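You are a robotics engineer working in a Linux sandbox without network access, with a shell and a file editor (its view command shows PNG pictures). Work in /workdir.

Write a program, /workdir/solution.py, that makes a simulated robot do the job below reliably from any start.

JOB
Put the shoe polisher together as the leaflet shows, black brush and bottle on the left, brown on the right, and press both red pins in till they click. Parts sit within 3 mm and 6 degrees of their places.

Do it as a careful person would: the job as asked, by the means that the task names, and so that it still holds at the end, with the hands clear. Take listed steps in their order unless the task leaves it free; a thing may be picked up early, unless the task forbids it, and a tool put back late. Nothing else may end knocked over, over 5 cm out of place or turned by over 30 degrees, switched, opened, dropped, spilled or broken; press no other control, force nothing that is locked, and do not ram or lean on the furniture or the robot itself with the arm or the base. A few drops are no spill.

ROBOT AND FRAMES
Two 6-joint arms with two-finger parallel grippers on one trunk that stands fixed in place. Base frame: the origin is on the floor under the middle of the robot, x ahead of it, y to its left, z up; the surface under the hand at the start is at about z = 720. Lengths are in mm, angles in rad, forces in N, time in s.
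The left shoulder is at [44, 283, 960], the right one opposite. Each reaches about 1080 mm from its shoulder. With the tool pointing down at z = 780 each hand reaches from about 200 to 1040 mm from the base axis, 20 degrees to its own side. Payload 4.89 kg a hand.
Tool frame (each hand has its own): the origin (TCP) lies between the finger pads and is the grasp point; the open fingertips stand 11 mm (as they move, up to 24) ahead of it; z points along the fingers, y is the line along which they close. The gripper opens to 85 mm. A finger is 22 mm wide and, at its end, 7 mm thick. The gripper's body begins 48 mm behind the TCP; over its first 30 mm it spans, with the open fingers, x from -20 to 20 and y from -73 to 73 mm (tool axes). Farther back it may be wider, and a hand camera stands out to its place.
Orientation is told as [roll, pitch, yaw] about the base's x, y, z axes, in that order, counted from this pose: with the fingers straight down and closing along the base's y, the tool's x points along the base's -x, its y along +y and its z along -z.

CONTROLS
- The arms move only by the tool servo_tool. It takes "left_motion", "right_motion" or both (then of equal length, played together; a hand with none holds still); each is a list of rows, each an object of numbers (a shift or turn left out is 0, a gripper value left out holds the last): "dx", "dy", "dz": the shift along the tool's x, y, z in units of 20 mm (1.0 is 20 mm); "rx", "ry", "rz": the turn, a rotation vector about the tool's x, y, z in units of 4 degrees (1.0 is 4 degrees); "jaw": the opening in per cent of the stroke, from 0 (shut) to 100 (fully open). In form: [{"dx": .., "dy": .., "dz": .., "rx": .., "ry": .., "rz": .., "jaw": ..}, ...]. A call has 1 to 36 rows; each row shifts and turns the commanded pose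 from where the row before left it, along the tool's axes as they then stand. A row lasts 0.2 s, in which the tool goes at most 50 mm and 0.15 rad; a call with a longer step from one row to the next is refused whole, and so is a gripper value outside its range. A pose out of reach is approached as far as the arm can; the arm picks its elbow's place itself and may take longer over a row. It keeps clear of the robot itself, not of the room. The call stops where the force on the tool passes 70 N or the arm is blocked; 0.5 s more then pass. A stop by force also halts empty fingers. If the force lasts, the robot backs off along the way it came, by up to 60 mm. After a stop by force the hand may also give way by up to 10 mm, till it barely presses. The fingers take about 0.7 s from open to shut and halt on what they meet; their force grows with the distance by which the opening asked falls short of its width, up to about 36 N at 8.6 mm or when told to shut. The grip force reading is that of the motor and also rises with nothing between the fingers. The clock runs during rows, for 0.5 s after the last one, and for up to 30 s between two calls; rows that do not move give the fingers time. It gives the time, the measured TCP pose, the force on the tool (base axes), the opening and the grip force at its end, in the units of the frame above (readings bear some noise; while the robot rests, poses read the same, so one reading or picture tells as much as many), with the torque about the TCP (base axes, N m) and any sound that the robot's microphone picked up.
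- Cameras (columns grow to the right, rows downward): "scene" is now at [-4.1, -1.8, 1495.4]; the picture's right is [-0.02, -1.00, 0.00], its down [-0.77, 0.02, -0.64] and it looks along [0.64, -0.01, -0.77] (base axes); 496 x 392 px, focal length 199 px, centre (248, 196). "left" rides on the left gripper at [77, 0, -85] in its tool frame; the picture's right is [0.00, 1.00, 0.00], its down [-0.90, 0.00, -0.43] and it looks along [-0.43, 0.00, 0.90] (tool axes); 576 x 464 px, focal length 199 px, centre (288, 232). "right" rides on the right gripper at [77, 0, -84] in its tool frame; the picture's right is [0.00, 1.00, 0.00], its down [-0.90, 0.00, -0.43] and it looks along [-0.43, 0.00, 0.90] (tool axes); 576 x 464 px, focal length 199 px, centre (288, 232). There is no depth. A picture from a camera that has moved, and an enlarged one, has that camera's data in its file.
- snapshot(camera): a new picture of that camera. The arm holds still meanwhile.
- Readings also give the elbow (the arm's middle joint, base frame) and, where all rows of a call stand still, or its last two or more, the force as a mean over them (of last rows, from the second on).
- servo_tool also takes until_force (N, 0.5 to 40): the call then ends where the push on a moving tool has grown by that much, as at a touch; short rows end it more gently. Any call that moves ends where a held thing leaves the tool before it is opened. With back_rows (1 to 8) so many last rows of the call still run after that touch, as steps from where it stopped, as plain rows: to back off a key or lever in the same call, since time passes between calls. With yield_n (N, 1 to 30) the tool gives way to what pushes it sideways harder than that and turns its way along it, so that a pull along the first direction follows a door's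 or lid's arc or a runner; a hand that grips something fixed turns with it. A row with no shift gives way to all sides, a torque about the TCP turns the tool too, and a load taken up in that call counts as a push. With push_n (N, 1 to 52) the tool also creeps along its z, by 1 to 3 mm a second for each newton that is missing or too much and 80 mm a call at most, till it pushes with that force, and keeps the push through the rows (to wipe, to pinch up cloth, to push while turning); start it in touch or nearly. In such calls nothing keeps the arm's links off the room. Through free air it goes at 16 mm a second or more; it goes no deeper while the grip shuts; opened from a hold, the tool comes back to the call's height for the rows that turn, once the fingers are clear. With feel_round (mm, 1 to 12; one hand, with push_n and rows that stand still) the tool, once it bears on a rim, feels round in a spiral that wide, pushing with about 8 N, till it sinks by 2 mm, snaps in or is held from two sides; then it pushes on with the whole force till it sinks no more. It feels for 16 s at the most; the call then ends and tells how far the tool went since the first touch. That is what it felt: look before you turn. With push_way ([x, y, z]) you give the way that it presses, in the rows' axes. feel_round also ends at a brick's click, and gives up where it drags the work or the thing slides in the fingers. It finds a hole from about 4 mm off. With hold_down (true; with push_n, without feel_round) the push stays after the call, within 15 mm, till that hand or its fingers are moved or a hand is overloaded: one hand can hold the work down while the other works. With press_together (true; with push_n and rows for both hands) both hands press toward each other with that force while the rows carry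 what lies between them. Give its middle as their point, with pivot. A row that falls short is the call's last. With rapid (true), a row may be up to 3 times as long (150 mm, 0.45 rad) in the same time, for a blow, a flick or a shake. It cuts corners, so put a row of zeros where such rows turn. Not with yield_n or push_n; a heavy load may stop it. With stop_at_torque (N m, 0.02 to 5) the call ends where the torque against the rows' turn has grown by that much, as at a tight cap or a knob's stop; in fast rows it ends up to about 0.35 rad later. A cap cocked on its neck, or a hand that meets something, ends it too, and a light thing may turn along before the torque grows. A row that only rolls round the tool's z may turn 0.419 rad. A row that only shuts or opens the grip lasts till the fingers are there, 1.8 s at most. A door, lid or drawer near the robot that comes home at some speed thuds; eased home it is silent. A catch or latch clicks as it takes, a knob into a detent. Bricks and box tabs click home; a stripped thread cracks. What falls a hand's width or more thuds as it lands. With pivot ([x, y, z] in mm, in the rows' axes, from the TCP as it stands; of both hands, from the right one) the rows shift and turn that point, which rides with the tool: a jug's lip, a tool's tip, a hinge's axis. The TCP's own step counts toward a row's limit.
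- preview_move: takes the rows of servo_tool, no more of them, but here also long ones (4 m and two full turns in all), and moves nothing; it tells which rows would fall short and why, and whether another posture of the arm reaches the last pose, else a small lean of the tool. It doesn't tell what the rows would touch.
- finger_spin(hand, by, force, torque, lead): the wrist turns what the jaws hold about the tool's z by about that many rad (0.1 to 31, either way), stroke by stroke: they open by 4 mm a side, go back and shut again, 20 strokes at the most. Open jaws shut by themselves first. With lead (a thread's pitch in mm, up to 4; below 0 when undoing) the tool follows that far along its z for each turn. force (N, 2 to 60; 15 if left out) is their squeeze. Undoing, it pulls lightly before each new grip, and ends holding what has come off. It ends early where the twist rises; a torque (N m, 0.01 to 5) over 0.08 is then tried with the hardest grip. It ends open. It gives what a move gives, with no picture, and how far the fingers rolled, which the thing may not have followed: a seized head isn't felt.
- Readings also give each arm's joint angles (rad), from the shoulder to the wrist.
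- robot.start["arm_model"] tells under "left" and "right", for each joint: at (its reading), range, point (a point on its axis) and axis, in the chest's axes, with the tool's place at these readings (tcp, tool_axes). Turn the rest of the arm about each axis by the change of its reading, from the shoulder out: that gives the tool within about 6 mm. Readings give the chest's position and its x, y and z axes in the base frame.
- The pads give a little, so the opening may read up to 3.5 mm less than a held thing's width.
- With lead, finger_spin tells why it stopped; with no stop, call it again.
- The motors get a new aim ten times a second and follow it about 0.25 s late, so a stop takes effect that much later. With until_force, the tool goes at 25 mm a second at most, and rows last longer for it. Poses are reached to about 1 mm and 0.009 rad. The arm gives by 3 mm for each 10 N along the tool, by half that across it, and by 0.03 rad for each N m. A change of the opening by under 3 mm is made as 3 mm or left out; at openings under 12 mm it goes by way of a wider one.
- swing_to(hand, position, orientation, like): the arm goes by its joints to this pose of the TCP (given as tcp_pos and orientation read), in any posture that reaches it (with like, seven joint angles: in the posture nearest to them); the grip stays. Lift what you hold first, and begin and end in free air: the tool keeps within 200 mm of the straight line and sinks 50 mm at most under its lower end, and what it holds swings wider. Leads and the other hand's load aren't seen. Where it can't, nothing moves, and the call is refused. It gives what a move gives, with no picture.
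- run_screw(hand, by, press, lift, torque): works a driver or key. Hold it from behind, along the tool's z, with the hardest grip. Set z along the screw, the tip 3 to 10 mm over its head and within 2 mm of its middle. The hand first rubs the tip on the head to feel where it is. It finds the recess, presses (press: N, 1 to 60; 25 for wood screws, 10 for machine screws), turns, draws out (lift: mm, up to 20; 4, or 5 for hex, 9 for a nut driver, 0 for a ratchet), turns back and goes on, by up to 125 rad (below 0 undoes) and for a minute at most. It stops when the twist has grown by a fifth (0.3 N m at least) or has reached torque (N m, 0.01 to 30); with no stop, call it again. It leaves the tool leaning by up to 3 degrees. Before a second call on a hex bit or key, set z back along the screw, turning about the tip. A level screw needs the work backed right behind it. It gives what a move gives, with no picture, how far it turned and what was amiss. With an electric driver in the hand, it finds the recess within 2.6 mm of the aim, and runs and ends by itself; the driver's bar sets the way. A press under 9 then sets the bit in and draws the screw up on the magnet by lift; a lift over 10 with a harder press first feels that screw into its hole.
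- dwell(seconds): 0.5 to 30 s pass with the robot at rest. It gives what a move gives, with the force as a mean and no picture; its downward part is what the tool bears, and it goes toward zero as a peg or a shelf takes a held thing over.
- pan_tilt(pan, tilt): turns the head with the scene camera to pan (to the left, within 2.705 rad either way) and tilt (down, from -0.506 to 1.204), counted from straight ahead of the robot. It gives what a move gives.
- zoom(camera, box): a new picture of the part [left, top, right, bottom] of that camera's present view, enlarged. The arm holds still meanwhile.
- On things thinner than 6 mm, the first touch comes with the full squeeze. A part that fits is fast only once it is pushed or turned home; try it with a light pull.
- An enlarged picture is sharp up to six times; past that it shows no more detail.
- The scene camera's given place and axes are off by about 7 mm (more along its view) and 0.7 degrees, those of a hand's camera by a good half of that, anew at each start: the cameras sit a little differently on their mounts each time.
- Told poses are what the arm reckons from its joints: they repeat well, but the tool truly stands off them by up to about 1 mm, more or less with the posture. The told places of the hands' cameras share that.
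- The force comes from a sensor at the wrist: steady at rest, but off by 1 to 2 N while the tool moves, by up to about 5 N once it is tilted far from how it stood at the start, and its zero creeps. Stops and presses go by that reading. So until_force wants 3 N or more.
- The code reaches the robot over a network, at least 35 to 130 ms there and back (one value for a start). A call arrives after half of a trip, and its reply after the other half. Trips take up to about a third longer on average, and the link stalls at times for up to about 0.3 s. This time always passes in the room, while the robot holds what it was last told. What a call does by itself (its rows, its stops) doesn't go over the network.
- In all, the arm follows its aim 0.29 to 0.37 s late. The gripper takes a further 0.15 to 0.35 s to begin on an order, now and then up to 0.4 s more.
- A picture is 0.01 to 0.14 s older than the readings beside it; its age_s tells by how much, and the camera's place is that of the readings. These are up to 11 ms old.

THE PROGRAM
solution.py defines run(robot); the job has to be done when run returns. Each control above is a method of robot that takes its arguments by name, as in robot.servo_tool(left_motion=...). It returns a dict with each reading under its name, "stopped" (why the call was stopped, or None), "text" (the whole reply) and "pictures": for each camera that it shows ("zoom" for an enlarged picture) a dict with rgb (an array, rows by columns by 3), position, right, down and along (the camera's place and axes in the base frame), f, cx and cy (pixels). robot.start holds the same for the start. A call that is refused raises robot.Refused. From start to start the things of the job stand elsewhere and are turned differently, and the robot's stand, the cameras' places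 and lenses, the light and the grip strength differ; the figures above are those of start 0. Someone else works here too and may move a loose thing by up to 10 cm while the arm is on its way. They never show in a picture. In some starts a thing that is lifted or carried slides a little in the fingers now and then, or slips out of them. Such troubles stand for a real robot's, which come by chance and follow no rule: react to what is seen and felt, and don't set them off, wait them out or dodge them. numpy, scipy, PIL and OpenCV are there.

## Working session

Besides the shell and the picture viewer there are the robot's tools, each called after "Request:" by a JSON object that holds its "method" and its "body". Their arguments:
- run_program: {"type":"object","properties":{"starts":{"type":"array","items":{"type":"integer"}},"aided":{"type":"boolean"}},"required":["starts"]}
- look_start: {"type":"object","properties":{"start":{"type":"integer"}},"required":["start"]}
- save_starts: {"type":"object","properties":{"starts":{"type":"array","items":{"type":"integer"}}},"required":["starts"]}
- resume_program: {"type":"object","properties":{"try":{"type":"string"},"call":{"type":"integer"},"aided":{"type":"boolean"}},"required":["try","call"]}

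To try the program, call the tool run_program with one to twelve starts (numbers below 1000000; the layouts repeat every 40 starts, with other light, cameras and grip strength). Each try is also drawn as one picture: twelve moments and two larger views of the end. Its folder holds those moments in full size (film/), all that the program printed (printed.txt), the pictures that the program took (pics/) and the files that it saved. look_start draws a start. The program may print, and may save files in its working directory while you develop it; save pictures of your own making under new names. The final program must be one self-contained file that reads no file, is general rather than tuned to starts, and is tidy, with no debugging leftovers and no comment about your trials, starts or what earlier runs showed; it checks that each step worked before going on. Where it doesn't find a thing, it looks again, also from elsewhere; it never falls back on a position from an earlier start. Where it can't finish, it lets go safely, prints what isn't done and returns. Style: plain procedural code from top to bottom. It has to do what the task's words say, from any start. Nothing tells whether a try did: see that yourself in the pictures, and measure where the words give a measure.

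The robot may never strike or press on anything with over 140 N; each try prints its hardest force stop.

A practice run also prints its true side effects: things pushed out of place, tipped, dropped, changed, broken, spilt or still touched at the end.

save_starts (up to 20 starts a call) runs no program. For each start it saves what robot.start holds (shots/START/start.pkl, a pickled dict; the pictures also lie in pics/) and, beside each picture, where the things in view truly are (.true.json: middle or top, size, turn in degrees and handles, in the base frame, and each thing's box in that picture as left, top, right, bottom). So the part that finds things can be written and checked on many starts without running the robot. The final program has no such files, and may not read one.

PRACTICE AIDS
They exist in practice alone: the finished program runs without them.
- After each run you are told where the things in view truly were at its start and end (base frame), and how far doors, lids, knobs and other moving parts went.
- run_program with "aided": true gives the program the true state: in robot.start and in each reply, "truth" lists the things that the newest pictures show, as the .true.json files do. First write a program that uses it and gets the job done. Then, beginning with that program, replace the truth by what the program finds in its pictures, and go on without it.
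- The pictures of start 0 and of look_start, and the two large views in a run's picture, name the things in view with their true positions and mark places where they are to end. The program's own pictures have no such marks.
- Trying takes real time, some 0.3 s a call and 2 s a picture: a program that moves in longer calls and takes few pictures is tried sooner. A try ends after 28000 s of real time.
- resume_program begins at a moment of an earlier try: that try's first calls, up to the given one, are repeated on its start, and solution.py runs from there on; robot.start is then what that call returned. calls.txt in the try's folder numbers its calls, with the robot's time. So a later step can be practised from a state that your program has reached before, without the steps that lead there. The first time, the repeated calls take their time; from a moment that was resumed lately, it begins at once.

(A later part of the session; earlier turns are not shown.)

```bash
cd /workdir && cat src/40_table.py src/50_plan.py | head -c 29500
```

```text
# ---------------------------------------------------------------- what is on the table

# In the order of search: what is found is masked out of the pictures for the smaller things after it.
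KIT = {'leaflet': 2, 'guard': 2, 'buff': 2, 'black brush': 1, 'brown brush': 1, 'black bottle': 1,
       'brown bottle': 1, 'bowl': 1, 'nail brush': 1, 'spacer': 2, 'pin': 2, 'flange': 4, 'post': 2, 'stand': 2}
PARTS = [name for name in KIT if SHAPES[name]['kind'] != 'fixture']
WORK_AREA = vec(-225, -580), vec(260, 560)
MAT_AREA = vec(-180, -440), vec(165, 440)
SIDE_AREAS = [(vec(-225, -700), vec(260, -480)), (vec(-225, 480), vec(260, 700))]
BACK_AREA = vec(230, -560), vec(450, 400)
AREAS = {'leaflet': [BACK_AREA], 'guard': [WORK_AREA], 'pin': [WORK_AREA], 'bowl': SIDE_AREAS,
         'nail brush': SIDE_AREAS, 'post': [MAT_AREA], 'stand': [MAT_AREA]}

# Where a hand's camera looks from (for the left hand): its place, the tool's yaw, and its lean about x and y.
OUTLOOKS = (((0, 440, 330), -90, -15, 0), ((-30, 300, 350), 0, 0, 0), ((-240, 170, 270), 0, 0, -18),
            ((50, 110, 310), 0, 0, -20), ((-20, 70, 280), 90, 15, 0), ((20, 150, 260), -150, 0, 0))


def new_thing(name, pose):
    """Notes a thing. 'fitted' will be the number of its step, 'mark' how well the head's camera last saw it."""
    thing = {'name': name, 'form': SHAPES[name], 'pose': pose, 'fitted': 0, 'mark': 0.0, 'tried': []}
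    state['things'].append(thing)
    if not any(np.linalg.norm(group['centre'][0, :2] - pose[:2, 3]) < 15 for group in state['cradles']):
        state['cradles'] += cradle(thing['form'], pose)
    return thing


def forget(thing):
    state['things'] = without(state['things'], thing)
    state['lost at'] = thing['pose'][:3, 3] * (1, 1, 0)


def loose(*names):
    return [thing for thing in state['things'] if thing['name'] in names and not thing['fitted']]


def known(*left_out):
    """The solids of all things but those named."""
    return [solids(thing['form']['blocks'], thing['pose']) for thing in without(state['things'], *left_out)]


def obstacles(*left_out):
    return join(known(*left_out) + state['cradles'] + [solids([MAT, TABLE])])


def look(camera, point=None, radius=0.0, scale=1.0):
    """A picture enlarged round a point, or of all that lies ahead of the fingers."""
    lens = state['lens'][camera]
    size = lens['limit'] + 1
    middle, half = size * (0.5, 0.38), size * 0.38
    if point is not None:
        eye = viewpoint(lens) if camera == 'scene' else tool(camera) @ state['seat'][camera] @ state['mount'][camera]
        seen = apply(inv(eye), point)
        depth = max(seen[2], 30)
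        half = size * np.clip(radius * lens['f'] * np.linalg.norm(seen) / depth ** 2 / size[1], 1 / 12, 0.499)
        middle = project(lens, seen)
    middle = np.clip(middle, half, size - half)
    reply = state['robot'].zoom(camera=camera, box=[float(edge) for edge in (*(middle - half), *(middle + half))])
    view = develop(camera, next(iter(reply['pictures'].values())), scale)
    view['screens'] = [solids(gripper_shape(gap(hand)), tool(hand)) if hand == camera else arm_solids(hand)
                       for hand in HANDS]
    return view


def rebase(camera, change):
    """Moves the job's frame as one camera's arm reckons it."""
    state['base'][camera] = state['base'][camera] @ change
    if camera in HANDS:
        state['aim'][camera] = inv(change) @ state['aim'][camera]


def park(hand):
    spot = inv(state['base'][hand]) @ frame((400, SIDE[hand] * 600, 1100), DOWN)
    if np.linalg.norm(state['aim'][hand] - spot) > 10:
        travel(hand, spot)


def use(hand):
    park(other_hand(hand))


def first_views():
    """One view after the other of the whole table: from the head, turned several ways, and then from high hands."""
    for pan, tilt in ((0.0, 0.85), (0.3, 0.8), (-0.3, 0.8), (0.0, 0.95)):
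        state['robot'].pan_tilt(pan=pan, tilt=tilt)
        state['lens']['scene'] = optics('scene', state['robot'].snapshot(camera='scene')['pictures']['scene'])
        yield look('scene', np.zeros(3), 480)
    for hand in HANDS:
        yield from tour(hand, [((-150, 80, 470), 0, 0, -10)])


def find_polisher():
    """Finds the polisher and makes its frame the frame of the job."""
    for hand in HANDS:
        park(hand)
    for view in first_views():
        for pose, _ in seek(SHAPES['polisher'], [view], [], (-330, -400), (330, 400)):
            level = frame((*pose[:2, 3], 0), swing(X, unit(pose[:3, 0] * (1, 1, 0))))
            for camera in state['base']:
                rebase(camera, level)
            new_thing('polisher', np.eye(4))
            return True
    return False


def mask_own_hand(hand, views):
    """Notes anew where the open hand is in its own views, once the job's frame has moved."""
    for view in views:
        pose = inv(state['base'][hand]) @ view['told'] @ inv(state['seat'][hand])
        view['screens'] = [solids(gripper_shape(85), pose)]


def calibrate(hand, views, height_doubt):
    """Fits the polisher's place and the seat of a hand's camera to views from several sides."""
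    for span, reaches in ((35, (3,)), (8, (2.5, 2)), (0, (1.5, 1, 0.7, 0.5))):
        pose, support, seat = fit(SHAPES['polisher'], np.eye(4), views, (20, 20, height_doubt, 0.3, 0.3, 3), span=span,
                                  reaches=reaches, mount_doubt=(4, 4, 4, 0.6, 0.6, 0.6))
        rebase(hand, pose)
        mask_own_hand(hand, views)
        state['mount'][hand] = state['mount'][hand] @ seat
    return support > 0.5


def feel_height(hand):
    """Corrects the polisher's height, which pictures tell least well, by a light touch on its top."""
    touch, error = frame((-36, 0, WELL[2] + fingertip(0) - PAD_GIVE), DOWN), np.inf
    if travel(hand, shifted(touch, 25 * Z), opening=0) and move(hand, shifted(touch, -14 * Z), step=2.5, until_force=5):
        play(hand, [state['aim'][hand]] * 4, push_n=4)
        error = tool(hand)[2, 3] - touch[2, 3]
    move(hand, shifted(state['aim'][hand], 70 * Z))
    if abs(error) < 10:
        rebase(hand, frame(error * Z))
    return abs(error) < 10


def head_views():
    """Enlarged views of the whole table from the head, with both arms out of the way."""
    for hand in HANDS:
        park(hand)
    return [look('scene', vec(0, across, 20), 200) for across in (0, 330, -350)]


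def calibrate_head(views):
    state['base']['scene'] = state['base']['left'].copy()
    mat_edge = block(MAT['pose'][:3, 3] * (1, 1, 0), MAT['half'] * (1, 1, 0))
    landmarks = shape(SHAPES['polisher']['blocks'] + [mat_edge], 14)
    for span, reaches in ((35, (5,)), (0, (5, 3, 2, 1.5))):
        seat = fit(landmarks, np.eye(4), views, np.zeros(6), span=span, reaches=reaches,
                   mount_doubt=(7, 7, 10, 0.8, 0.8, 0.8))[2]
        state['mount']['scene'] = state['mount']['scene'] @ seat


def tour(hand, outlooks, close_ups=None):
    """Takes a wide view from each outlook, and close-ups of the polisher if a list for them is given."""
    use(hand)
    side, views = SIDE[hand], []
    for place, yaw, roll, pitch in outlooks:
        axes = turn(X, side * roll) @ turn(Y, pitch) @ turn(Z, side * yaw) @ DOWN
        pose = frame(vec(*place) * (1, side, 1) - axes @ state['seat'][hand][:3, 3], axes)
        if posture(hand, pose) and travel(hand, pose, opening=85):
            views.append(look(hand))
            if close_ups is not None:
                close_ups.append(look(hand, vec(0, side * 60, 70), 115))
    return views


def missing(name):
    return KIT[name] - sum(thing['name'] == name for thing in state['things'])


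def add_missing(names, views, refuted=()):
    """Searches the views for those of the named things that aren't all known; returns the new ones."""
    behind_mat, found = [solids([block((270, 0, 8), (100, 600, 8))])], []
    for name in names:
        for low, high in AREAS.get(name, [MAT_AREA, WORK_AREA]):
            others = known() + [solids(thing['form']['blocks'], thing['pose']) for thing in refuted]
            others += behind_mat * (name == 'stand')
            for pose, _ in seek(SHAPES[name], views, others, low, high, missing(name)) if missing(name) else ():
                in_cradle = state['cradles'] and distance(join(state['cradles']), pose[None, :3, 3])[0] < 15
                if name in PARTS or not in_cradle:
                    found.append(new_thing(name, pose))
    return found


def calibration_tour(hand):
    """Calibrates a hand's camera, if need be on a second round; returns the wide views, or none if it failed."""
    close_ups = []
    for outlooks in (OUTLOOKS, [(vec(*place) + (-40, -30, 30), *rest) for place, *rest in OUTLOOKS]):
        views = tour(hand, outlooks, close_ups)
        if calibrate(hand, close_ups, 8):
            if feel_height(hand):
                calibrate(hand, close_ups, 0.05)
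            mask_own_hand(hand, views)
            return views
    return []


def survey():
    """Calibrates the cameras on the polisher and finds the kit."""
    views = []
    for hand in HANDS:
        more = calibration_tour(hand)
        if not more:
            return False
        views += more
    from_head = head_views() + [look('scene', vec(250, -80, 60), 480)]
    calibrate_head(from_head)
    add_missing(KIT, views + from_head)
    for thing in list(state['things']):
        if thing['name'] in ('post', 'stand') and missing(thing['name']):
            new_thing(thing['name'], shifted(thing['pose'], -2 * thing['pose'][1, 3] * Y))
    return True


def close_look(hand, thing):
    """An enlarged view of a thing; a coarse one of a brush, in which the bristles merge into one outline."""
    scale = 0.25 if 'brush' in thing['name'] else 1.0
    return look(hand, thing['pose'][:3, 3], 1.25 * thing['form']['size'] + 18, scale)


def eyes_of(views):
    return [viewpoint(view)[:3, 3] for view in views]


def go_to_see(hand, points, eyes, left_out=(), reach=250, face=0 * Z):
    """Takes a hand to where its camera sees most of the points, from another side than the given eyes.

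    It would rather not look edge-on at a surface with the normal `face`.
    """
    spot, now, arm = points.mean(0), tool(hand), arm_solids(other_hand(hand))
    screens, around = join(known(*left_out) + [arm]), join([obstacles(), arm])
    choices = []
    for farther, bearing, dip in product((0, 100), range(0, 360, 30), (12, 25, 42, 65)):
        sight, axes = turn(Z, bearing) @ turn(Y, dip) @ X, turn(Z, bearing) @ turn(Y, dip - 60) @ DOWN
        eye = spot - (reach + farther) * sight
        pose = frame(eye - axes @ state['seat'][hand][:3, 3], axes)
        if posture(hand, pose):
            angles = [degrees_between(sight, other - spot) for other in eyes]
            gain = min([60] + angles + [180 - angle for angle in angles]) / 100 + 0.6 * min(abs(face @ sight), 0.7)
            effort = np.linalg.norm(pose[:3, 3] - now[:3, 3]) / 4000 + np.linalg.norm(axes - now[:3, :3]) / 30
            loss = hidden(screens, points, eye).mean() + farther / 800 + 0.1 * (dip < 20)
            choices.append((loss - gain + effort, pose))
    for _, pose in sorted(choices, key=lambda choice: choice[0]):
        if room(hand, [pose], 85, around, 45) > 40 and route(hand, pose, 85)[0] > -3:
            return travel(hand, pose, opening=85)
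    return False


def peek(hand, thing, eyes, face=0 * Z):
    """One more close view of a thing, as a list; a pin's thin shank counts as much as its head."""
    points = apply(thing['pose'], thing['form']['few edges'][:, 0])
    if thing['name'] == 'pin':
        points = np.vstack([points, apply(thing['pose'], np.linspace(-12 * Z, -34 * Z, len(points)))])
    if thing['form']['kind'] == 'ring' and not thing['fitted']:
        face = thing['pose'][:3, 2]
    return [close_look(hand, thing)] if go_to_see(hand, points, eyes, [thing], face=face) else []


def nearer_hand(point):
    return 'left' if apply(state['base']['left'], point)[1] > 0 else 'right'


def look_round(spot):
    """Wide views of a spot on the table from three sides."""
    hand, views = nearer_hand(spot), []
    use(hand)
    points = np.array([spot + (x, y, 20) for x in range(-90, 91, 30) for y in range(-90, 91, 30)])
    for _ in range(3):
        if go_to_see(hand, points, eyes_of(views), reach=300):
            views.append(look(hand, spot, 190))
    return views


def search(level):
    """Looks for the missing parts: round the place where one was lost, or else all over the table.

    What it finds has to stand a close look.
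    """
    if level == 0 and 'lost at' in state:
        views = look_round(state['lost at'])
    else:
        offset = np.random.default_rng(int(state['reply']['time_s'])).uniform(-45, 45, 3) * (1, 1, 0)
        views = [view for hand in HANDS
                 for view in tour(hand, [(offset + place, *rest) for place, *rest in OUTLOOKS[:5]])]
    views, refuted = views + head_views(), []
    for _ in range(3):
        false = [thing for thing in add_missing(PARTS, views, refuted) if not still_there(thing, 0.35)]
        if not false:
            break
        state['things'] = without(state['things'], *false)
        refuted += false


def confirm(thing, views, least=FAIR):
    """Updates a thing's pose from close views; tells whether it is there."""
    if not views:
        return False
    form, others = thing['form'], known(thing)
    pose, mark = settle(form, thing['pose'], views, others, (3, 3, 3, 5, 5, 5))
    if mark < SURE + 0.1 * (form['kind'] == 'guard'):
        rivals = [settle(form, thing['pose'], views, others, (5, 5, 4, 6, 6, 6), span, wide=wide)
                  for span, wide in ((10, False), (0, True))]
        if not thing['fitted']:
            spot = thing['pose'][:2, 3]
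            rivals += seek(form, views, others, spot - 0.6 * form['size'], spot + 0.6 * form['size'])
        pose, mark = best_fit([(pose, mark)] + rivals, form['lead'] * (mark > least))
    if mark > least and cradle(form, pose) and degrees_between(pose[:3, 2], pose[:3, 2] * (1, 1, 0)) < 7:
        level = swing(pose[:3, 2], unit(pose[:3, 2] * (1, 1, 0))) @ pose[:3, :3]
        pose = frame((*pose[:2, 3], ground(pose[:3, 3]) + 0.97 * form['radius']), level)
        pose = settle(form, pose, views, others, (3, 3, 0.15, 1, 1, 4), basis=frame(axes=level.T))[0]
    if mark > least:
        thing.update(pose=pose, mark=0.0)
        doubles = [other for other in loose(thing['name']) if close(other['pose'], pose, 6, np.inf)]
        state['things'] = without(state['things'], *without(doubles, thing))
    return mark > least


def still_there(thing, least=FAIR):
    """Measures a thing anew from two or three sides; tells whether it is there."""
    hand = nearer_hand(thing['pose'][:3, 3])
    use(hand)
    views = peek(hand, thing, [])
    views += peek(hand, thing, eyes_of(views))
    return confirm(thing, views, least) or confirm(thing, views + peek(hand, thing, eyes_of(views)), least)


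def look_again(thing):
    if not still_there(thing):
        forget(thing)


def keep_watch():
    """Checks from the head that all that can move is where it was, and looks again at what is not."""
    views, changed = head_views(), []
    for thing in state['things']:
        if thing['name'] in PARTS and (not thing['fitted'] or thing['form']['kind'] in ('bottle', 'guard')):
            view = min(views, key=lambda view: np.linalg.norm(
                project(view, apply(inv(viewpoint(view)), thing['pose'][:3, 3])) - view['limit'] / 2))
            mark = settle(thing['form'], thing['pose'], [view], known(thing), np.ones(6))[1]
            changed += [thing] * (mark < 0.75 * thing['mark'] - 0.05)
            thing['mark'] = mark
    for thing in changed:
        look_again(thing)


# ---------------------------------------------------------------- planning

MOST_LEAN = 62
STAND_OFF = 55.0
CRUISE = 100.0
TABLE_FRONT = -225.0


def pinch(point, closing, pointing, width, across, deep, cost):
    """A grip whose point of contact lies `across` from the pads' middle and `deep` behind the fingertips."""
    axes = np.c_[np.cross(closing, pointing), closing, pointing]
    pose = frame(point - axes @ vec(across, 0, fingertip(width) - deep), axes)
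    return {'pose': pose, 'entry': pose, 'point': point, 'width': width, 'cost': cost}


def askew(grip, axis, degrees):
    """A grip that is entered a little aslant; the part squares itself as the fingers shut."""
    about = frame(grip['point'], grip['pose'][:3, :3])
    return dict(grip, entry=about @ frame(axes=turn(axis, degrees)) @ inv(about) @ grip['pose'],
                cost=grip['cost'] + 1 + 0.1 * abs(degrees))


def pinches(point, closing, pointing, width, leans, offsets, depths, cost=0.0):
    """Grips that lean about the closing direction; central and deep ones cost least."""
    return [pinch(point, sign * closing, turn(closing, lean) @ pointing, width, across, deep,
                  cost + 0.04 * abs(across) + 0.08 * (max(depths) - deep))
            for sign in (1, -1) for lean in leans for across in offsets for deep in depths]


@lru_cache(maxsize=None)
def grips(name):
    form, centre = SHAPES[name], np.zeros(3)
    if form['kind'] == 'ring' and form['radius'] > 30:
        found = pinches(centre, Z, X, form['thickness'], (0,), (0,), (-16, -21, -26))
        chord = vec(np.sqrt(form['radius'] ** 2 - 40.3 ** 2), 0, 18.5 - form['thickness'] / 2)
        found += [pinch(chord, Y, turn(Y, lean) @ -Z, 80, 11, 0, 4.0) for lean in (35, 45)]
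    elif form['kind'] == 'ring':
        width = 1.94 * form['radius']
        offsets = (0, 5, -5, 8, -8, 9.5, -9.5, 11, -11)
        found = pinches(centre, Y, X, width, (0, 7, -7, 14, -14, 25, -25), offsets, (3, 5, 8))
        found += pinches(centre, Y, X, width, (45, -45), (0, 7, -7, 9, -9), (2, 4, 6), 0.5)
        found += pinches(centre, Y, X, width, (90, -90), (0,), (2.5, 6), 0.5)
    elif form['kind'] == 'pin':
        found = pinches(centre, Y, -Z, 14, (35, 45, 55), (5, -5, 7, -7, 8.5, -8.5), (2.5, 3.3, 4, 5))
        found += pinches(centre, Y, -Z, 14, (0, 90), (0, 7, -7), (3, 5), 0.3)
        found += pinches(-4 * Z, Y, -Z, 14, (125, 135), (0, 3, -3), (2, 3), 0.3)
        found += pinches(-10 * Z, Z, X, 36, (0,), (0, 4, -4, 7, -7), (3, 4.5), 1.0)
    elif form['kind'] == 'bottle':
        found = pinches(6 * Z, Y, -Z, 33.5, (0, 20, 35, 50), (0,), (3, 10))
        found += pinches(29 * Z, Y, -Z, 20, (0, 25, 45), (0,), (6,), 1.0)
    else:
        handle, tongue = form['blocks'][-1]['pose'][:3, 3], form['blocks'][-2]['pose'][:3, 3]
        found = pinches(handle, Y, -Z, 36, range(-30, 91, 10), (0, 4, -4, 7, -7, 9, -9), (2, 3.5, 5.5))
        found += pinches(handle, X, -Z, 14, (0, 45, -45), (0,), (-2, 5.5), 0.6)
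        found += pinches(tongue, Y, -X, 60, range(-20, 71, 10), (0, 4, -4, 8, -8), (0, 2, 4), 1.0)
        coarse = pinches(handle, Y, -Z, 36, range(-30, 91, 15), (0, 6, -6), (4,))
        coarse += pinches(tongue, Y, -X, 60, range(-20, 71, 15), (0, 6, -6), (3,), 1.0)
        found += [askew(grip, axis, sign * degrees) for grip in coarse for sign in (1, -1)
                  for axis, degrees in ((X, 8), (X, 16), (Z, 14))]
    body = solids(form['blocks'])
    return [grip for grip in found if clearance(body, hand_cloud(wider(grip, 6)), grip['pose'], 2) > 0.8]


def wider(grip, extra):
    return min(grip['width'] + extra, 85)


@lru_cache(maxsize=None)
def hand_cloud(opening):
    """Points on the hand's surface in the tool frame, closer together on the fingers."""
    points = []
    for piece in gripper_shape(opening):
        spacing = 4 if piece['half'][1] < 4 else 9 if piece['pose'][2, 3] > -70 else 16
        points += [solids([piece])['corners'][0], apply(piece['pose'], block_skin(piece, spacing)[:, :3]),
                   apply(piece['pose'], block_edges(piece, spacing)[:, 0])]
    return cloud(np.unique(np.vstack(points).round(2), axis=0))


def room(hand, poses, opening, group, within=8.0):
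    """The least distance of hand and arm from a group of solids; -99 where a pose is out of reach."""
    least = within
    for pose in poses:
        arm = posture(hand, pose)
        if not arm:
            return -99.0
        least = min(clearance(group, hand_cloud(opening), pose, least), distance(group, arm['joints']).min() - 58)
        if least < -1:
            break
    return least


def load_room(form, poses, group, within=8.0):
    return min(clearance(group, form['cloud'], pose, within) for pose in poses)


def backed(pose, length):
    return shifted(pose, -length * pose[:3, 2])


def twins(form, pose):
    """The poses in which a shape looks the same."""
    if form['kind'] == 'guard':
        return [pose]
    flips = (0, 180) if form['kind'] == 'ring' else (0,)
    level = pose[:3, :3]
    if abs(pose[2, 2]) < 0.9:
        level = level @ exp(Z * np.arctan2(-pose[2, 1], -pose[2, 0]))
    return np.array([frame(pose[:3, 3], level @ turn(X, flip) @ turn(Z, spin))
                     for flip in flips for spin in range(0, 360, 15)])


def stances(places, hold, like=None):
    """(cost, the part's pose, the tool's pose) for each way to hold a part so, the most upright first."""
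    tools = np.asarray(places) @ hold
    leans = np.degrees(np.arccos(np.clip(-tools[:, 2, 2], -1, 1)))
    camera_inward = tools[:, 0, 0] - tools[:, 1, 0] * np.sign(tools[:, 1, 3])
    costs = (leans / 50) ** 2 + 2 * tools[:, 2, 1] ** 2 + 0.05 * camera_inward
    if like is not None:
        costs += 0.5 * np.linalg.norm(tools[:, :3, :3] - like[:3, :3], axis=(1, 2))
    return [(costs[k], places[k], tools[k]) for k in np.argsort(costs) if leans[k] < MOST_LEAN]


def tightness(space):
    return np.inf if space < -1 else 4 * max(0.7 - space, 0) + 0.3 * max(2.5 - space, 0) + 0.04 * (8 - space)


def cheapest(options, judge):
    """The best of options that come sorted by a lower bound of their cost."""
    best = {'cost': np.inf}
    for bound, *option in options:
        if bound + 0.25 >= best['cost']:
            break
        result = judge(*option)
        if result and bound + result['cost'] < best['cost']:
            best = dict(result, cost=bound + result['cost'])
    return best if best['cost'] < np.inf else None


def plan_pick(hand, thing, grip, options, around):
    """Where to take a thing with this grip, and how wide to open for it."""
    everything = join([around, solids(thing['form']['blocks'], thing['pose'])])

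    def judge(place, pose):
        closed = room(hand, [pose], grip['width'], around)
        if closed < -1 or not posture(hand, shifted(pose, 30 * Z)):
            return None
        way_in = [backed(pose, length) for length in (0, 7, 16, 30, STAND_OFF)]
        space, opening = max((room(hand, way_in, wider(grip, extra), everything) + 0.02 * extra, wider(grip, extra))
                             for extra in ((16, 8) if grip['entry'] is grip['pose'] else (24, 16)))
        failures = sum(was == hand and np.linalg.norm(tried[:3, 3] - pose[:3, 3]) < 12 and
                       np.linalg.norm(tried[:3, :3] - pose[:3, :3]) < 0.4 for was, tried in thing['tried'])
        cost = tightness(min(closed, space - 0.3)) + 2.5 * failures
        return {'cost': cost, 'from': place, 'pick': pose, 'opening': opening}

    return cheapest(options, judge)


def plan_put(hand, form, goal, grip, options, around):
    """How to bring a part home with this grip and get the fingers away again."""
    everything = join([around, solids(form['blocks'], goal['pose'])])

    def judge(place, pose):
        way_in = [shifted(pose, -goal['way'] * length) for length in np.linspace(0, goal['travel'], 5)]
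        closed = room(hand, way_in, grip['width'], around)
        if closed < -1 or not posture(hand, shifted(way_in[-1], 25 * Z)):
            return None
        way_out = [backed(pose, length) for length in (0, 7, 16, 30, STAND_OFF)]
        space, opening = max((room(hand, way_out, wider(grip, extra), everything) + 0.02 * extra, wider(grip, extra))
                             for extra in (12, 7, 4.5))
        return {'cost': tightness(min(closed, space + 1)), 'to': place, 'put': pose, 'release': opening}

    return cheapest(options, judge)


def lift_way(thing, *left_out):
    """A direction in which a thing comes free of the others, or None."""
    group = join(known(thing, *left_out))
    upright = thing['form']['kind'] != 'ring' and thing['pose'][2, 2] > 0.97
    if upright and load_room(thing['form'], [thing['pose']], group) < -2:
        return Z
    for way in [Z] + [unit(Z + slant * turn(Z, angle) @ X) for slant in (0.6, 2) for angle in range(0, 360, 45)]:
        if load_room(thing['form'], [shifted(thing['pose'], way * length) for length in (8, 16, 30, 45)], group) > 0.5:
            return way
        if thing['form']['kind'] == 'ring' and cradle(thing['form'], thing['pose']):
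            return None
    return None


def blocked(thing, goal, left_out=()):
    """The loose things that lie in the way of a part as it goes home."""
    way_in = [shifted(goal['pose'], -goal['way'] * length) for length in np.linspace(0, goal['travel'], 5)]
    return [other for other in without(loose(*PARTS), thing, *left_out)
            if load_room(thing['form'], way_in, solids(other['form']['blocks'], other['pose'])) < 3]


def plan(thing, goal, left_out=(), hands=HANDS, like=None):
    """The best hand and grip for taking a thing to its goal, or None.

    Without a goal only the pick is planned. A pick near the pose `like` is preferred.
    """
    form, lift = thing['form'], lift_way(thing, *left_out)
    if lift is None or goal and blocked(thing, goal, left_out):
        return None
    around, sources = obstacles(thing, *left_out), twins(form, thing['pose'])
    end = goal['pose'] if goal else thing['pose']
    targets, options = twins(form, end), []
    for grip in grips(thing['name']):
        picks = stances(sources, grip['entry'], like)
        puts = picks and (stances(targets, grip['pose']) if goal else [(0.0,)])
        for hand in hands if puts else ():
            across = max(-SIDE[hand] * (thing['pose'][1, 3] + end[1, 3]), 0) / 300
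            options.append((grip['cost'] + across + picks[0][0] + puts[0][0], hand, grip, picks, puts))

    def judge(hand, grip, picks, puts):
        pick = plan_pick(hand, thing, grip, picks, around)
        put = pick and (plan_put(hand, form, goal, grip, puts, around) if goal else {'cost': 0.0})
        return put and {**pick, **put, 'hand': hand, 'grip': grip, 'lift': lift, 'goal': goal,
                        'cost': pick['cost'] - picks[0][0] + put['cost'] - puts[0][0]}

    return cheapest(sorted(options, key=lambda option: option[0]), judge)


def route(hand, end, opening, load=None):
    """Way points to a pose that keep the hand and its load off everything, after how much room they lack.

    A load also keeps away from the table's front edge, and is carried lower than an empty hand.
    """
    start, group = state['aim'][hand], join([obstacles(*[load[0]] if load else []), arm_solids(other_hand(hand))])
    home = apply(inv(state['base'][hand]), SHOULDER * (1, SIDE[hand], 1))

    def space(pose):
        least = room(hand, [pose], opening, group, 22)
        if not load:
            return least
        inland = (pose @ load[1])[0, 3] - TABLE_FRONT
        return min(least, load_room(load[0]['form'], [pose @ load[1]], group, 22), max(inland / 5, 10))

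    def lowest(pose):
        points = hand_cloud(opening)['bunches'].reshape(-1, 3)
        return apply(pose, np.vstack([points, apply(load[1], load[0]['form']['hull'])]) if load else points)[:, 2].min()

    ends = [(pose[:3, 3], max(space(pose), 0)) for pose in (start, end)]
    far = apart(start, end) > 130
    rises = [max(CRUISE * (0.6 if load else 1) - lowest(pose), 0) * far for pose in (start, end)]
    ways = [(height, pull) for pull in (0, 70, 140) for height in (0, 40, 80, 130, 190)]
    best = (-np.inf, [end])
    for height, pull in ways if max(rises) else [(None, 0)] + ways:
        points = [end]
        if height is not None:
            level = min(start[2, 3] + rises[0], end[2, 3] + rises[1]) + height
            points = [shifted(pose, max(level - pose[2, 3], rise) * Z + pull * unit((home - pose[:3, 3]) * (1, 1, 0)))
                      for pose, rise in zip((start, end), rises)] + points
        worst = 0.0
        for first, second in zip([start] + points, points):
            for pose in between(hand, first, second, 16):
                wanted = min([20.0] + [near - 1 + 0.1 * max(np.linalg.norm(pose[:3, 3] - spot) - 40, 0) +
                                       0.4 * np.linalg.norm(pose[:2, 3] - spot[:2]) for spot, near in ends])
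                worst = min(worst, space(pose) - wanted)
                if worst <= best[0]:
                    break
        if worst > best[0]:
            best = (worst, points)
        if worst > -0.5:
            break
    return best


def travel(hand, end, opening=None, load=None):
    """Goes to a pose by a free way; tells whether it got there."""
    widest = round(max(gap(hand), opening or 0))
    stopped = move(hand, *route(hand, end, widest, load)[1], opening=opening, rest=2)
    if not stopped and close(end, tool(hand), 15, 0.1) and not close(end, tool(hand), 2.5, 0.02):
        stopped = move(hand, end, rest=1)
    return not stopped and close(end, tool(hand), 4, 0.04)
```

```bash
cd /workdir && cat src/40_table.py src/50_plan.py | tail -c +29500; cat dev/t_col.py dev/off.py
```

```text
exec(open('/workdir/dev/t_sv.py').read().split("if __name__")[0])
out={}; marks={}
for run in sys.argv[2:]:
    openrun(run); V=survey_views(); restore(RUN['plans'][0])
    for v in V:
        rgb=cv2.GaussianBlur(v['rgb'].astype(np.float32),(0,0),0.8); bal=rgb*(MAT_COLOUR/mat_colour(v,rgb))+6
        for th in state['things']:
            f=th['form']; sk=f['skin']; cam=viewpoint(v); pts=apply(th['pose'],sk[:,:3]); n=sk[:,3:6]@th['pose'][:3,:3].T
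            seen=apply(inv(cam),pts); px=project(v,seen); ok=in_picture(v,px)&(seen[:,2]>25)&((unit(cam[:3,3]-pts)*n).sum(1)>0.5)
            if ok.sum()<5 or v['f']/seen[:,2].mean()<0.55: continue
            ok[ok]=~hidden(join(known()+state['cradles']+v['screens']),pts[ok],cam[:3,3])
            c=bal[np.rint(px[ok,1]).astype(int),np.rint(px[ok,0]).astype(int)]
            tr=np.c_[np.log(c[:,0]/c[:,1]),np.log(c[:,2]/c[:,1]),np.log(c.sum(1)/360)]
            for col in np.unique(sk[ok,7]):
                a=tr[sk[ok,7]==col]; out.setdefault((th['name'],list(COLOURS)[int(col)]),[]).append((run,v['camera'],a[np.random.permutation(len(a))[:60]]))
    print(run,[(t['name'],t['pose'][:3,3].round().tolist()) for t in state['things'] if t['name'] in('post','stand')][:3],flush=True)
pickle.dump(out,open(sys.argv[1],'wb'))
"""Offline helpers: exec the sources and draw overlays."""
import glob, pickle, sys, time
sys.path.insert(0,'/workdir/dev')
from show import montage
for f in sorted(glob.glob('/workdir/src/*.py')): exec(compile(open(f).read(),f,'exec'))
np.set_printoptions(suppress=True,precision=2,linewidth=160)
STARTS=[1,3,4,6,7,8,12,14,15,16,18,19]
def load(s): return pickle.load(open(f'/workdir/runs/009_start{s}/log.pkl','rb'))
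def true_machine(L):
    F=np.array([t['centre'] for t in L[0]['truth'] if 'spacer' in t['name']]+[t['centre'] for p in L for t in p['truth'] if 'spacer' in t['name']])
    return vec(np.median(F[:,0])+15,(F[:,1].max()+F[:,1].min())/2,729)
def overlay(view,items,crop=None):
    im=np.ascontiguousarray(view['rgb'].astype(np.uint8)); allp=[]
    for form,pose,*rest in items:
        e=visible_edges(form,pose,view,rest[0] if rest else [])
        if not len(e): continue
        px=project(view,apply(inv(viewpoint(view))@pose,e[:,0])); allp.append(px)
    k=1
    if crop and allp:
        a=np.vstack(allp); c=(a.max(0)+a.min(0))/2; h=(a.max(0)-a.min(0)).max()*0.65+6; k=crop/2/h
        im=cv2.warpAffine(im,np.array([[k,0,crop/2-k*c[0]],[0,k,crop/2-k*c[1]]]),(crop,crop),flags=cv2.INTER_CUBIC); allp=[(p-c)*k+crop/2 for p in allp]
    elif crop: return np.zeros((crop,crop,3),np.uint8)
    for px in allp:
        for p in px: cv2.circle(im,tuple(np.round(p*8).astype(int).tolist()),9,(255,0,255),-1,cv2.LINE_AA,3)
    return im
NAME={'metal flange':'flange','black brush wheel':'black brush','brown brush wheel':'brown brush','yellow spacer':'spacer','felt buff':'buff','black cream bottle':'black bottle','brown cream bottle':'brown bottle','green splash guard':'guard','red locking pin':'pin'}
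def views_of(L,tags):
    V=[]
    for p in L:
        if p['tag'] in tags:
            v=develop(p['hand'],p)
            if p['hand']!='scene': v['screens']=[solids(gripper_shape(p['gap']),inv(state['base'][p['hand']])@frame(p['tcp'],p['R']))]
            V.append(v)
    return V
def openrun(run):
    global RUN
    f=glob.glob(f'/workdir/runs/{run}*/log.pkl')[0]; RUN=pickle.load(open(f,'rb'))
    if RUN['pics'] and 'at' in RUN['pics'][0]:
        raw=np.fromfile(f.replace('log.pkl','pics.bin'),np.uint8)
        class Lazy(dict):
            def __missing__(p,k):
                if k!='rgb': raise KeyError(k)
                return cv2.imdecode(raw[p['at']:p['at']+p['n']],cv2.IMREAD_COLOR)
        RUN['pics']=[Lazy(p) for p in RUN['pics']]
    if 'mat' not in RUN['end']:
        restore(RUN['plans'][0] if RUN['plans'] else RUN['end']); state['mat']={c:MAT_COLOUR for c in state['base']}
        for p in RUN['pics'][:30]: mat_colour(optics(p['hand'],p),cv2.GaussianBlur(np.asarray(p['rgb'],np.float32),(0,0),0.8))
    return RUN
_develop=develop
def develop(camera,picture,scale=1.0):
    v=_develop(camera,picture,scale); v['rgb']=cv2.resize(np.asarray(picture['rgb']),None,fx=scale,fy=scale,interpolation=cv2.INTER_AREA); return v
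def restore(s):
    state.update({k:(dict(v) if isinstance(v,dict) else v) for k,v in s.items() if k!='things'}); state['cradles']=list(s['cradles'])
    state['things']=[dict(t,form=SHAPES.get(t['name'],SHAPES['flange']),tried=list(t['tried'])) for t in s['things']]
def view_at(i):
    p=RUN['pics'][i]; v=develop(p['hand'],p,p.get('scale',1.0)); v['screens']=p['screens']; v['index']=i; return v
def drawn(i,after=None,names=None):
    """Picture i with the things as known at picture `after`."""
    pics=RUN['pics']; after=i+1 if after is None else after
    restore(pics[after]['state'] if after<len(pics) else RUN['end']); v=develop(pics[i]['hand'],pics[i]); v['screens']=pics[i]['screens']
    return overlay(v,[(t['form'],t['pose'],known(t)) for t in state['things'] if not names or t['name'] in names])
def thing_near(name,p): return min((t for t in state['things'] if t['name']==name),key=lambda t:np.linalg.norm(t['pose'][:3,3]-p))
def is_loose(t): return not t['fitted'] and t['name'] in PARTS
```

```bash
cd /workdir && head -330 src/60_job.py
```

```text
# ---------------------------------------------------------------- handling one part

def goal_at(pose, way, depth, push=10.0, **facts):
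    """A place for a part: it goes there along `way`, the last `depth` mm of it inside or onto its seat."""
    return {'pose': pose, 'way': way, 'depth': depth, 'travel': depth + 16, 'push': push, 'final': pose, **facts}


def misplacement(thing, goal, pose):
    """How far a part falls short of a pose and how far aside it is, at its foot unless it is a ring, and its turn."""
    hull = thing['form']['hull']
    foot = hull[hull[:, 2] < hull[:, 2].min() + 0.5].mean(0) * (thing['form']['kind'] != 'ring')
    miss = apply(pose, foot) - apply(thing['pose'], foot)
    short = miss @ goal['way']
    angle = degrees_between(thing['pose'][:3, 2], pose[:3, 2])
    if thing['name'] == 'guard':
        angle = np.degrees(np.linalg.norm(log(thing['pose'][:3, :3].T @ pose[:3, :3])))
    return short, np.linalg.norm(miss - short * goal['way']), angle


def stands_home(thing, goal):
    """Whether a pin, a bottle or a guard is seen upright and all the way down in its hole."""
    short, aside, angle = misplacement(thing, goal, goal['final'])
    return short < 3.2 and aside < 4.5 and angle < 8


def side_view(hand, thing, pose, opening):
    """Goes to a place beside and behind a tool pose and looks at a thing from there."""
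    around = obstacles()
    places = [shifted(backed(pose, back), pose[:3, 1] * aside + Z * rise)
              for back, rise in ((45, 0), (25, 45), (70, -15)) for aside in (65, -65, 40, -40)]
    for place in sorted(places, key=lambda place: -room(hand, [place], round(gap(hand)), around, 20))[:2]:
        if posture(hand, place) and travel(hand, place, opening):
            return [close_look(hand, thing)]
    return peek(hand, thing, [])


def approach(thing, job):
    """Goes over a thing and measures it from close by. Returns the plan as it then is, or None."""
    hand = job['hand']
    use(hand)
    views = side_view(hand, thing, backed(job['pick'], STAND_OFF), job['opening'])
    for _ in range(3):
        above = backed(job['pick'], STAND_OFF)
        if not travel(hand, above, job['opening']):
            thing['tried'].append((hand, job['pick']))
            return None
        views = views[-1:] + [close_look(hand, thing)]
        if not confirm(thing, views, max(FAIR - 0.08 * state['misses'], 0.3)):
            state['misses'] += 1
            forget(thing)
            return None
        job = plan(thing, job['goal'], hands=[hand], like=above)
        if not job:
            return None
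        if close(above, backed(job['pick'], STAND_OFF), 25, 0.3):
            return job
    return None


def take(thing, job):
    """Grips a thing and lifts it; notes in the plan how it sits in the hand, and tells whether it does."""
    hand, pick, grip = job['hand'], job['pick'], job['grip']
    thing['tried'].append((hand, pick))
    move(hand, backed(pick, 35), opening=job['opening'], rest=3 * (abs(gap(hand) - job['opening']) > 3))
    stopped = move(hand, backed(pick, 8), step=6, until_force=6) or move(hand, pick, step=2.5, until_force=6)
    if np.linalg.norm(tool(hand)[:3, 3] - pick[:3, 3]) < 3 or not stopped:
        set_jaw(hand, 0)
        if abs(gap(hand) - grip['width'] + 0.5) < 3.2 + 2 * (grip['entry'] is not grip['pose']):
            shift = (inv(tool(hand)) @ job['from'] - inv(grip['entry']))[:3, 3]
            job['held'] = shifted(inv(grip['pose']), shift * (1, 0, 1))
            snagged = move(hand, shifted(state['aim'][hand], 30 * job['lift']), step=5, until_force=20)
            if not snagged and holding(job):
                thing['tried'].pop()
                state['misses'] = 0
                return True
            if gap(hand) > 2:
                move(hand, pick, step=4, until_force=6)
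        if gap(hand) > 2:
            set_jaw(hand, max(job['opening'], round(gap(hand)) + 6))
    move(hand, backed(state['aim'][hand], STAND_OFF))
    return False


def holding(job):
    return abs(gap(job['hand']) - job['grip']['width'] + 0.5) < 3.2


def anchor(view):
    """Takes out of a view the little by which the polisher in it stands off its place."""
    offset = fit(SHAPES['polisher'], np.eye(4), [view], (1, 1, 0.7, 0, 0, 0), known()[1:],
                 reaches=(2.5, 1.5, 1, 0.7))[0]
    base = state['base'][view['camera']]
    view['told'] = base @ inv(offset) @ inv(base) @ view['told']


def measure_held(thing, job):
    """Finds, with the cameras of both hands, how the part now sits in the fingers, in which it may have slid."""
    hand, form = job['hand'], thing['form']
    now = tool(hand)
    start = thing['pose'] = now @ job['held']
    views = peek(other_hand(hand), thing, [apply(now, state['seat'][hand][:3, 3])], now[:3, 1])
    views.append(close_look(hand, thing))
    for view in views:
        anchor(view)
    others, pads = known(thing), inv(job['held']) @ frame(Z * (fingertip(job['grip']['width']) - 6))
    firm, slack = (0.7, 1.2, 0.7, 2, 3, 2), (2.5, 1.2, 2.5, 2.5, 6, 2.5)
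    pose, mark = settle(form, start, views, others, slack if len(views) > 1 else firm, 0, pads)
    if len(views) > 1:
        sag = now[:3, 1] * now[2, 1] - Z
        starts = [(shifted(start, length * sag), 0) for length in (4, 8)] + [(start, 9)]
        starts += [(start @ pads @ frame(axes=turn(Y, angle)) @ inv(pads), 5) for angle in (-36, -24, -12, 12, 24, 36)]
        rivals = [settle(form, slid, views, others, slack, span, pads) for slid, span in starts]
        rivals.append(settle(form, start, views, others, slack, 0, pads, wide=True))
        pose, mark = best_fit([(pose, mark)] + rivals, min(form['lead'], 0.1))
    if mark > 0.4:
        thing['pose'], job['held'] = pose, inv(now) @ pose


def tool_for(thing, job):
    """The tool pose that sets the held part at its goal."""
    place = job['to']
    if thing['name'] != 'guard':
        rest = place[:3, :3].T @ job['put'][:3, :3] @ job['held'][:3, :3]
        place = place @ frame(axes=exp(Z * np.arctan2(rest[1, 0] - rest[0, 1], rest[0, 0] + rest[1, 1])))
    return place @ inv(job['held'])


def can_put(thing, job):
    """Plans the put anew if the part has slid in the fingers; tells whether it can still go home."""
    hand, goal, form = job['hand'], job['goal'], thing['form']
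    if close(job['put'], tool_for(thing, job), 4, 0.1):
        return True
    options = stances(twins(form, goal['pose']), inv(job['held']), job['put'])
    put = plan_put(hand, form, goal, job['grip'], options, obstacles(thing))
    job.update(put or {})
    ready = shifted(tool_for(thing, job), -goal['way'] * goal['travel'])
    return bool(put) or room(hand, [ready], job['grip']['width'], obstacles(thing)) > 0


def push_home(hand, home, goal):
    """Pushes along the goal's way, easing any side load; returns how far short of home the tool stopped."""
    way = goal['way']
    for firmness in (1, 1, 1.5, 2):
        start = state['aim'][hand]
        lengths = [(home[:3, 3] - start[:3, 3]) @ way]
        while lengths[-1] > -3:
            lengths.append(lengths[-1] - (2 if abs(lengths[-1] - goal['depth']) < 7 or lengths[-1] < 7 else 5))
        play(hand, [shifted(start, way * (lengths[0] - length)) for length in lengths[1:]],
             until_force=firmness * goal['push'])
        short = (home[:3, 3] - tool(hand)[:3, 3]) @ way
        if not 1.5 < short < goal['depth'] - 6 or gap(hand) < 2:
            break
        force = vec(*state['reply'][hand + '_contact_force'])
        move(hand, shifted(state['aim'][hand], 0.25 * (force - way * (way @ force))))
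    return short


def line_up(thing, job):
    """Carries the held part to just before its goal, till it is seen to be in line; tells whether it can go in."""
    hand, goal = job['hand'], job['goal']
    for again in range(5):
        if not holding(job) or not can_put(thing, job):
            return False
        home = tool_for(thing, job)
        ready = shifted(home, -goal['way'] * goal['travel'])
        use(hand)
        if again and close(ready, tool(hand), 4, 0.08):
            return not move(hand, ready, shifted(home, -goal['way'] * (goal['depth'] + 8)), rest=2) and holding(job)
        travel(hand, ready, load=(thing, job['held']))
        if holding(job) and goal['depth']:
            measure_held(thing, job)
    return False


def bring_home(thing, job):
    """Carries the held part to its goal and pushes it in; tells whether it went in."""
    hand, goal, form = job['hand'], job['goal'], thing['form']
    way, rim = goal['way'], goal['depth'] - 6
    state['heard'] = ''
    for attempt in range(4):
        if not line_up(thing, job):
            return False
        home = tool_for(thing, job)
        job['short'] = push_home(hand, home, goal)
        if goal['depth'] and job['short'] > rim and holding(job):
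            here = state['aim'][hand]
            play(hand, [here] * 2, push_n=goal['push'], feel_round=2.5 if form['kind'] == 'pin' else 4 + attempt,
                 push_way=[float(v) for v in way @ here[:3, :3]])
            job['short'] = push_home(hand, home, goal)
        if form['kind'] == 'pin' and goal['depth'] and job['short'] < rim:
            move(hand, shifted(state['aim'][hand], way * (job['short'] + 2)), step=2)
        thing['pose'] = tool(hand) @ job['held']
        if not holding(job):
            return False
        if not goal['depth'] or form['kind'] == 'ring' and job['short'] < rim - 4:
            return True
        if form['kind'] != 'ring' and job['short'] < rim:
            measure_held(thing, job)
            use(hand)
            short, aside, angle = misplacement(thing, goal, goal['pose'])
            if short < rim + 1 and aside < 4 and angle < 15:
                return True
        move(hand, shifted(state['aim'][hand], -way * (goal['travel'] - job['short'])), step=8)
    return False


def let_go(hand, opening):
    if gap(hand) > 2:
        set_jaw(hand, max(opening, round(gap(hand)) + 4))
    move(hand, backed(state['aim'][hand], 20), step=7)
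    move(hand, backed(state['aim'][hand], STAND_OFF - 20), rest=2)


def lay_down(thing, job):
    """Puts a part that won't go in back where it was taken."""
    hand = job['hand']
    use(hand)
    back = tool_for(thing, dict(job, to=job['from'], put=job['pick']))
    if room(hand, [shifted(back, 40 * job['lift']), back], job['grip']['width'], obstacles(thing)) < -1:
        back = job['pick']
    travel(hand, shifted(back, 40 * job['lift']), load=(thing, job['held']))
    if gap(hand) > 2:
        move(hand, back, step=3, until_force=5)
    thing['pose'] = tool(hand) @ job['held']
    thing['tried'].append((hand, job['pick']))
    let_go(hand, job['opening'])


def transfer(thing, job):
    """Takes a thing to the goal of a plan. Returns the plan if it was left there, or else None."""
    job = approach(thing, job)
    if not job:
        return None
    if take(thing, job):
        hand = job['hand']
        state['carried'] = thing, job
        job['kept'] = bring_home(thing, job)
        state['carried'] = None
        if job['kept'] or gap(hand) < 2:
            thing['pose'] = tool(hand) @ job['held']
            let_go(hand, job['release'])
            use(hand)
            short, aside, _ = misplacement(thing, job['goal'], job['goal']['pose'])
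            if job['kept'] or aside < 10 and short < job['goal']['travel']:
                return job
            print(f"The {thing['name']} slipped out of the fingers.")
            forget(thing)
            return None
        lay_down(thing, job)
    if thing['name'] != 'guard':
        thing['pose'] = thing['pose'] @ frame(axes=turn(Z, 11))  # the next grips meet other spots of a round part
    look_again(thing)
    return None


def seen_at_rest(hand, thing):
    """Measures a part that a hand has just left; tells whether it is there."""
    views = [close_look(hand, thing)]
    views += peek(hand, thing, eyes_of(views))
    return confirm(thing, views, 0.35) or confirm(thing, views + peek(hand, thing, eyes_of(views)), 0.35)


def fingertips_at(hand, thing, point, contact, choices, opening):
    """Of the given tool axes the pose with the most room that has a spot of the fingertips on a point."""
    around = obstacles(thing)
    poses = [frame(point - axes @ (contact(axes) + Z * fingertip(opening)), axes) for axes in choices]
    return max(poses, key=lambda pose: room(hand, [pose, backed(pose, 45)], opening, around, 3))


def push_ring(hand, thing, goal, force):
    """Pushes a ring along the shaft with the fingers astride it; tells whether it then is home."""
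    way = goal['way']
    face = goal['pose'][:3, 3] - way * thing['form']['thickness'] / 2 - 3 * Z
    choices = [turn(X, 12 * way[1]) @ turn(Z, yaw * way[1]) @ DOWN for yaw in (90, -90)]
    opening = min(thing['form']['radius'] + 3, 22)
    home = fingertips_at(hand, thing, face, lambda axes: 11 * X * np.sign(way @ axes[:, 0]), choices, opening)
    start = shifted(home, -way * (max(misplacement(thing, goal, goal['pose'])[0], 0) + 10))
    if not travel(hand, shifted(start, 55 * Z), opening=opening) or move(hand, start, step=5, until_force=6):
        move(hand, shifted(start, 55 * Z))
        return False
    move(hand, shifted(home, 4 * way), step=2.5, until_force=force)
    short = (home[:3, 3] - tool(hand)[:3, 3]) @ way
    thing['pose'] = shifted(goal['pose'], -way * short)
    move(hand, shifted(state['aim'][hand], -6 * way), shifted(state['aim'][hand], 55 * Z - 6 * way), step=15)
    return abs(short) < 2.5


def press_pin(hand, thing, goal, force):
    """Presses a pin that stands in its hole down with the shut fingers; tells whether it has clicked."""
    choices = [turn(Z, goal['side'] * yaw) @ DOWN for yaw in (-90, 90, 0, -45, 45)]
    top = apply(goal['final'], 8 * Z)
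    pose = fingertips_at(hand, thing, top, lambda axes: -4 * goal['side'] * axes[1, 0] * X, choices, 0)
    if travel(hand, backed(pose, 45), opening=0):
        move(hand, backed(pose, 18))
        move(hand, backed(pose, -14), step=1.5, until_force=force)
        thing['pose'] = shifted(goal['final'], Z * max(tool(hand)[2, 3] - pose[2, 3], 0))
        move(hand, backed(pose, 45), opening=40, rest=2)
    return 'snap' in state['heard'] or 'click' in state['heard']


def secure(thing, job):
    """Checks a part that was left at its goal, helps a ring or a pin home, and tells whether it is home.

    A pin that stands high rests on the flange's rim: the flange is pushed back, and the pin has to be set anew.
    """
    hand, goal, kind = job['hand'], job['goal'], thing['form']['kind']
    if kind == 'pin':
        felt = job['kept'] and press_pin(hand, thing, goal, 35)
    else:
        felt = job['kept'] and kind == 'ring' and job['short'] < 1.5
    for force in (10, 20, 30):
        left_at = thing['pose']
        seen = seen_at_rest(hand, thing)
        short, aside, _ = misplacement(thing, goal, goal['final'])
        if kind == 'ring' and (job['kept'] or seen and aside < 4):
            if not seen or aside > 4:
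                thing['pose'], short = left_at, 0.0
            if felt and short < 2.2 or push_ring(hand, thing, goal, force):
                return True
        elif not seen:
            if not felt:
                forget(thing)
            return felt
        elif kind == 'pin' and aside < 4 and short > 9.5:
            flange = next(other for other in state['things'] if other['fitted'] == goal['number'] - 2)
            push_ring(hand, flange, goal['flange'], force)
            return False
        elif kind == 'pin' and aside < 4 and short > 3:
            felt = press_pin(hand, thing, goal, 32 + force / 4)
        else:
```

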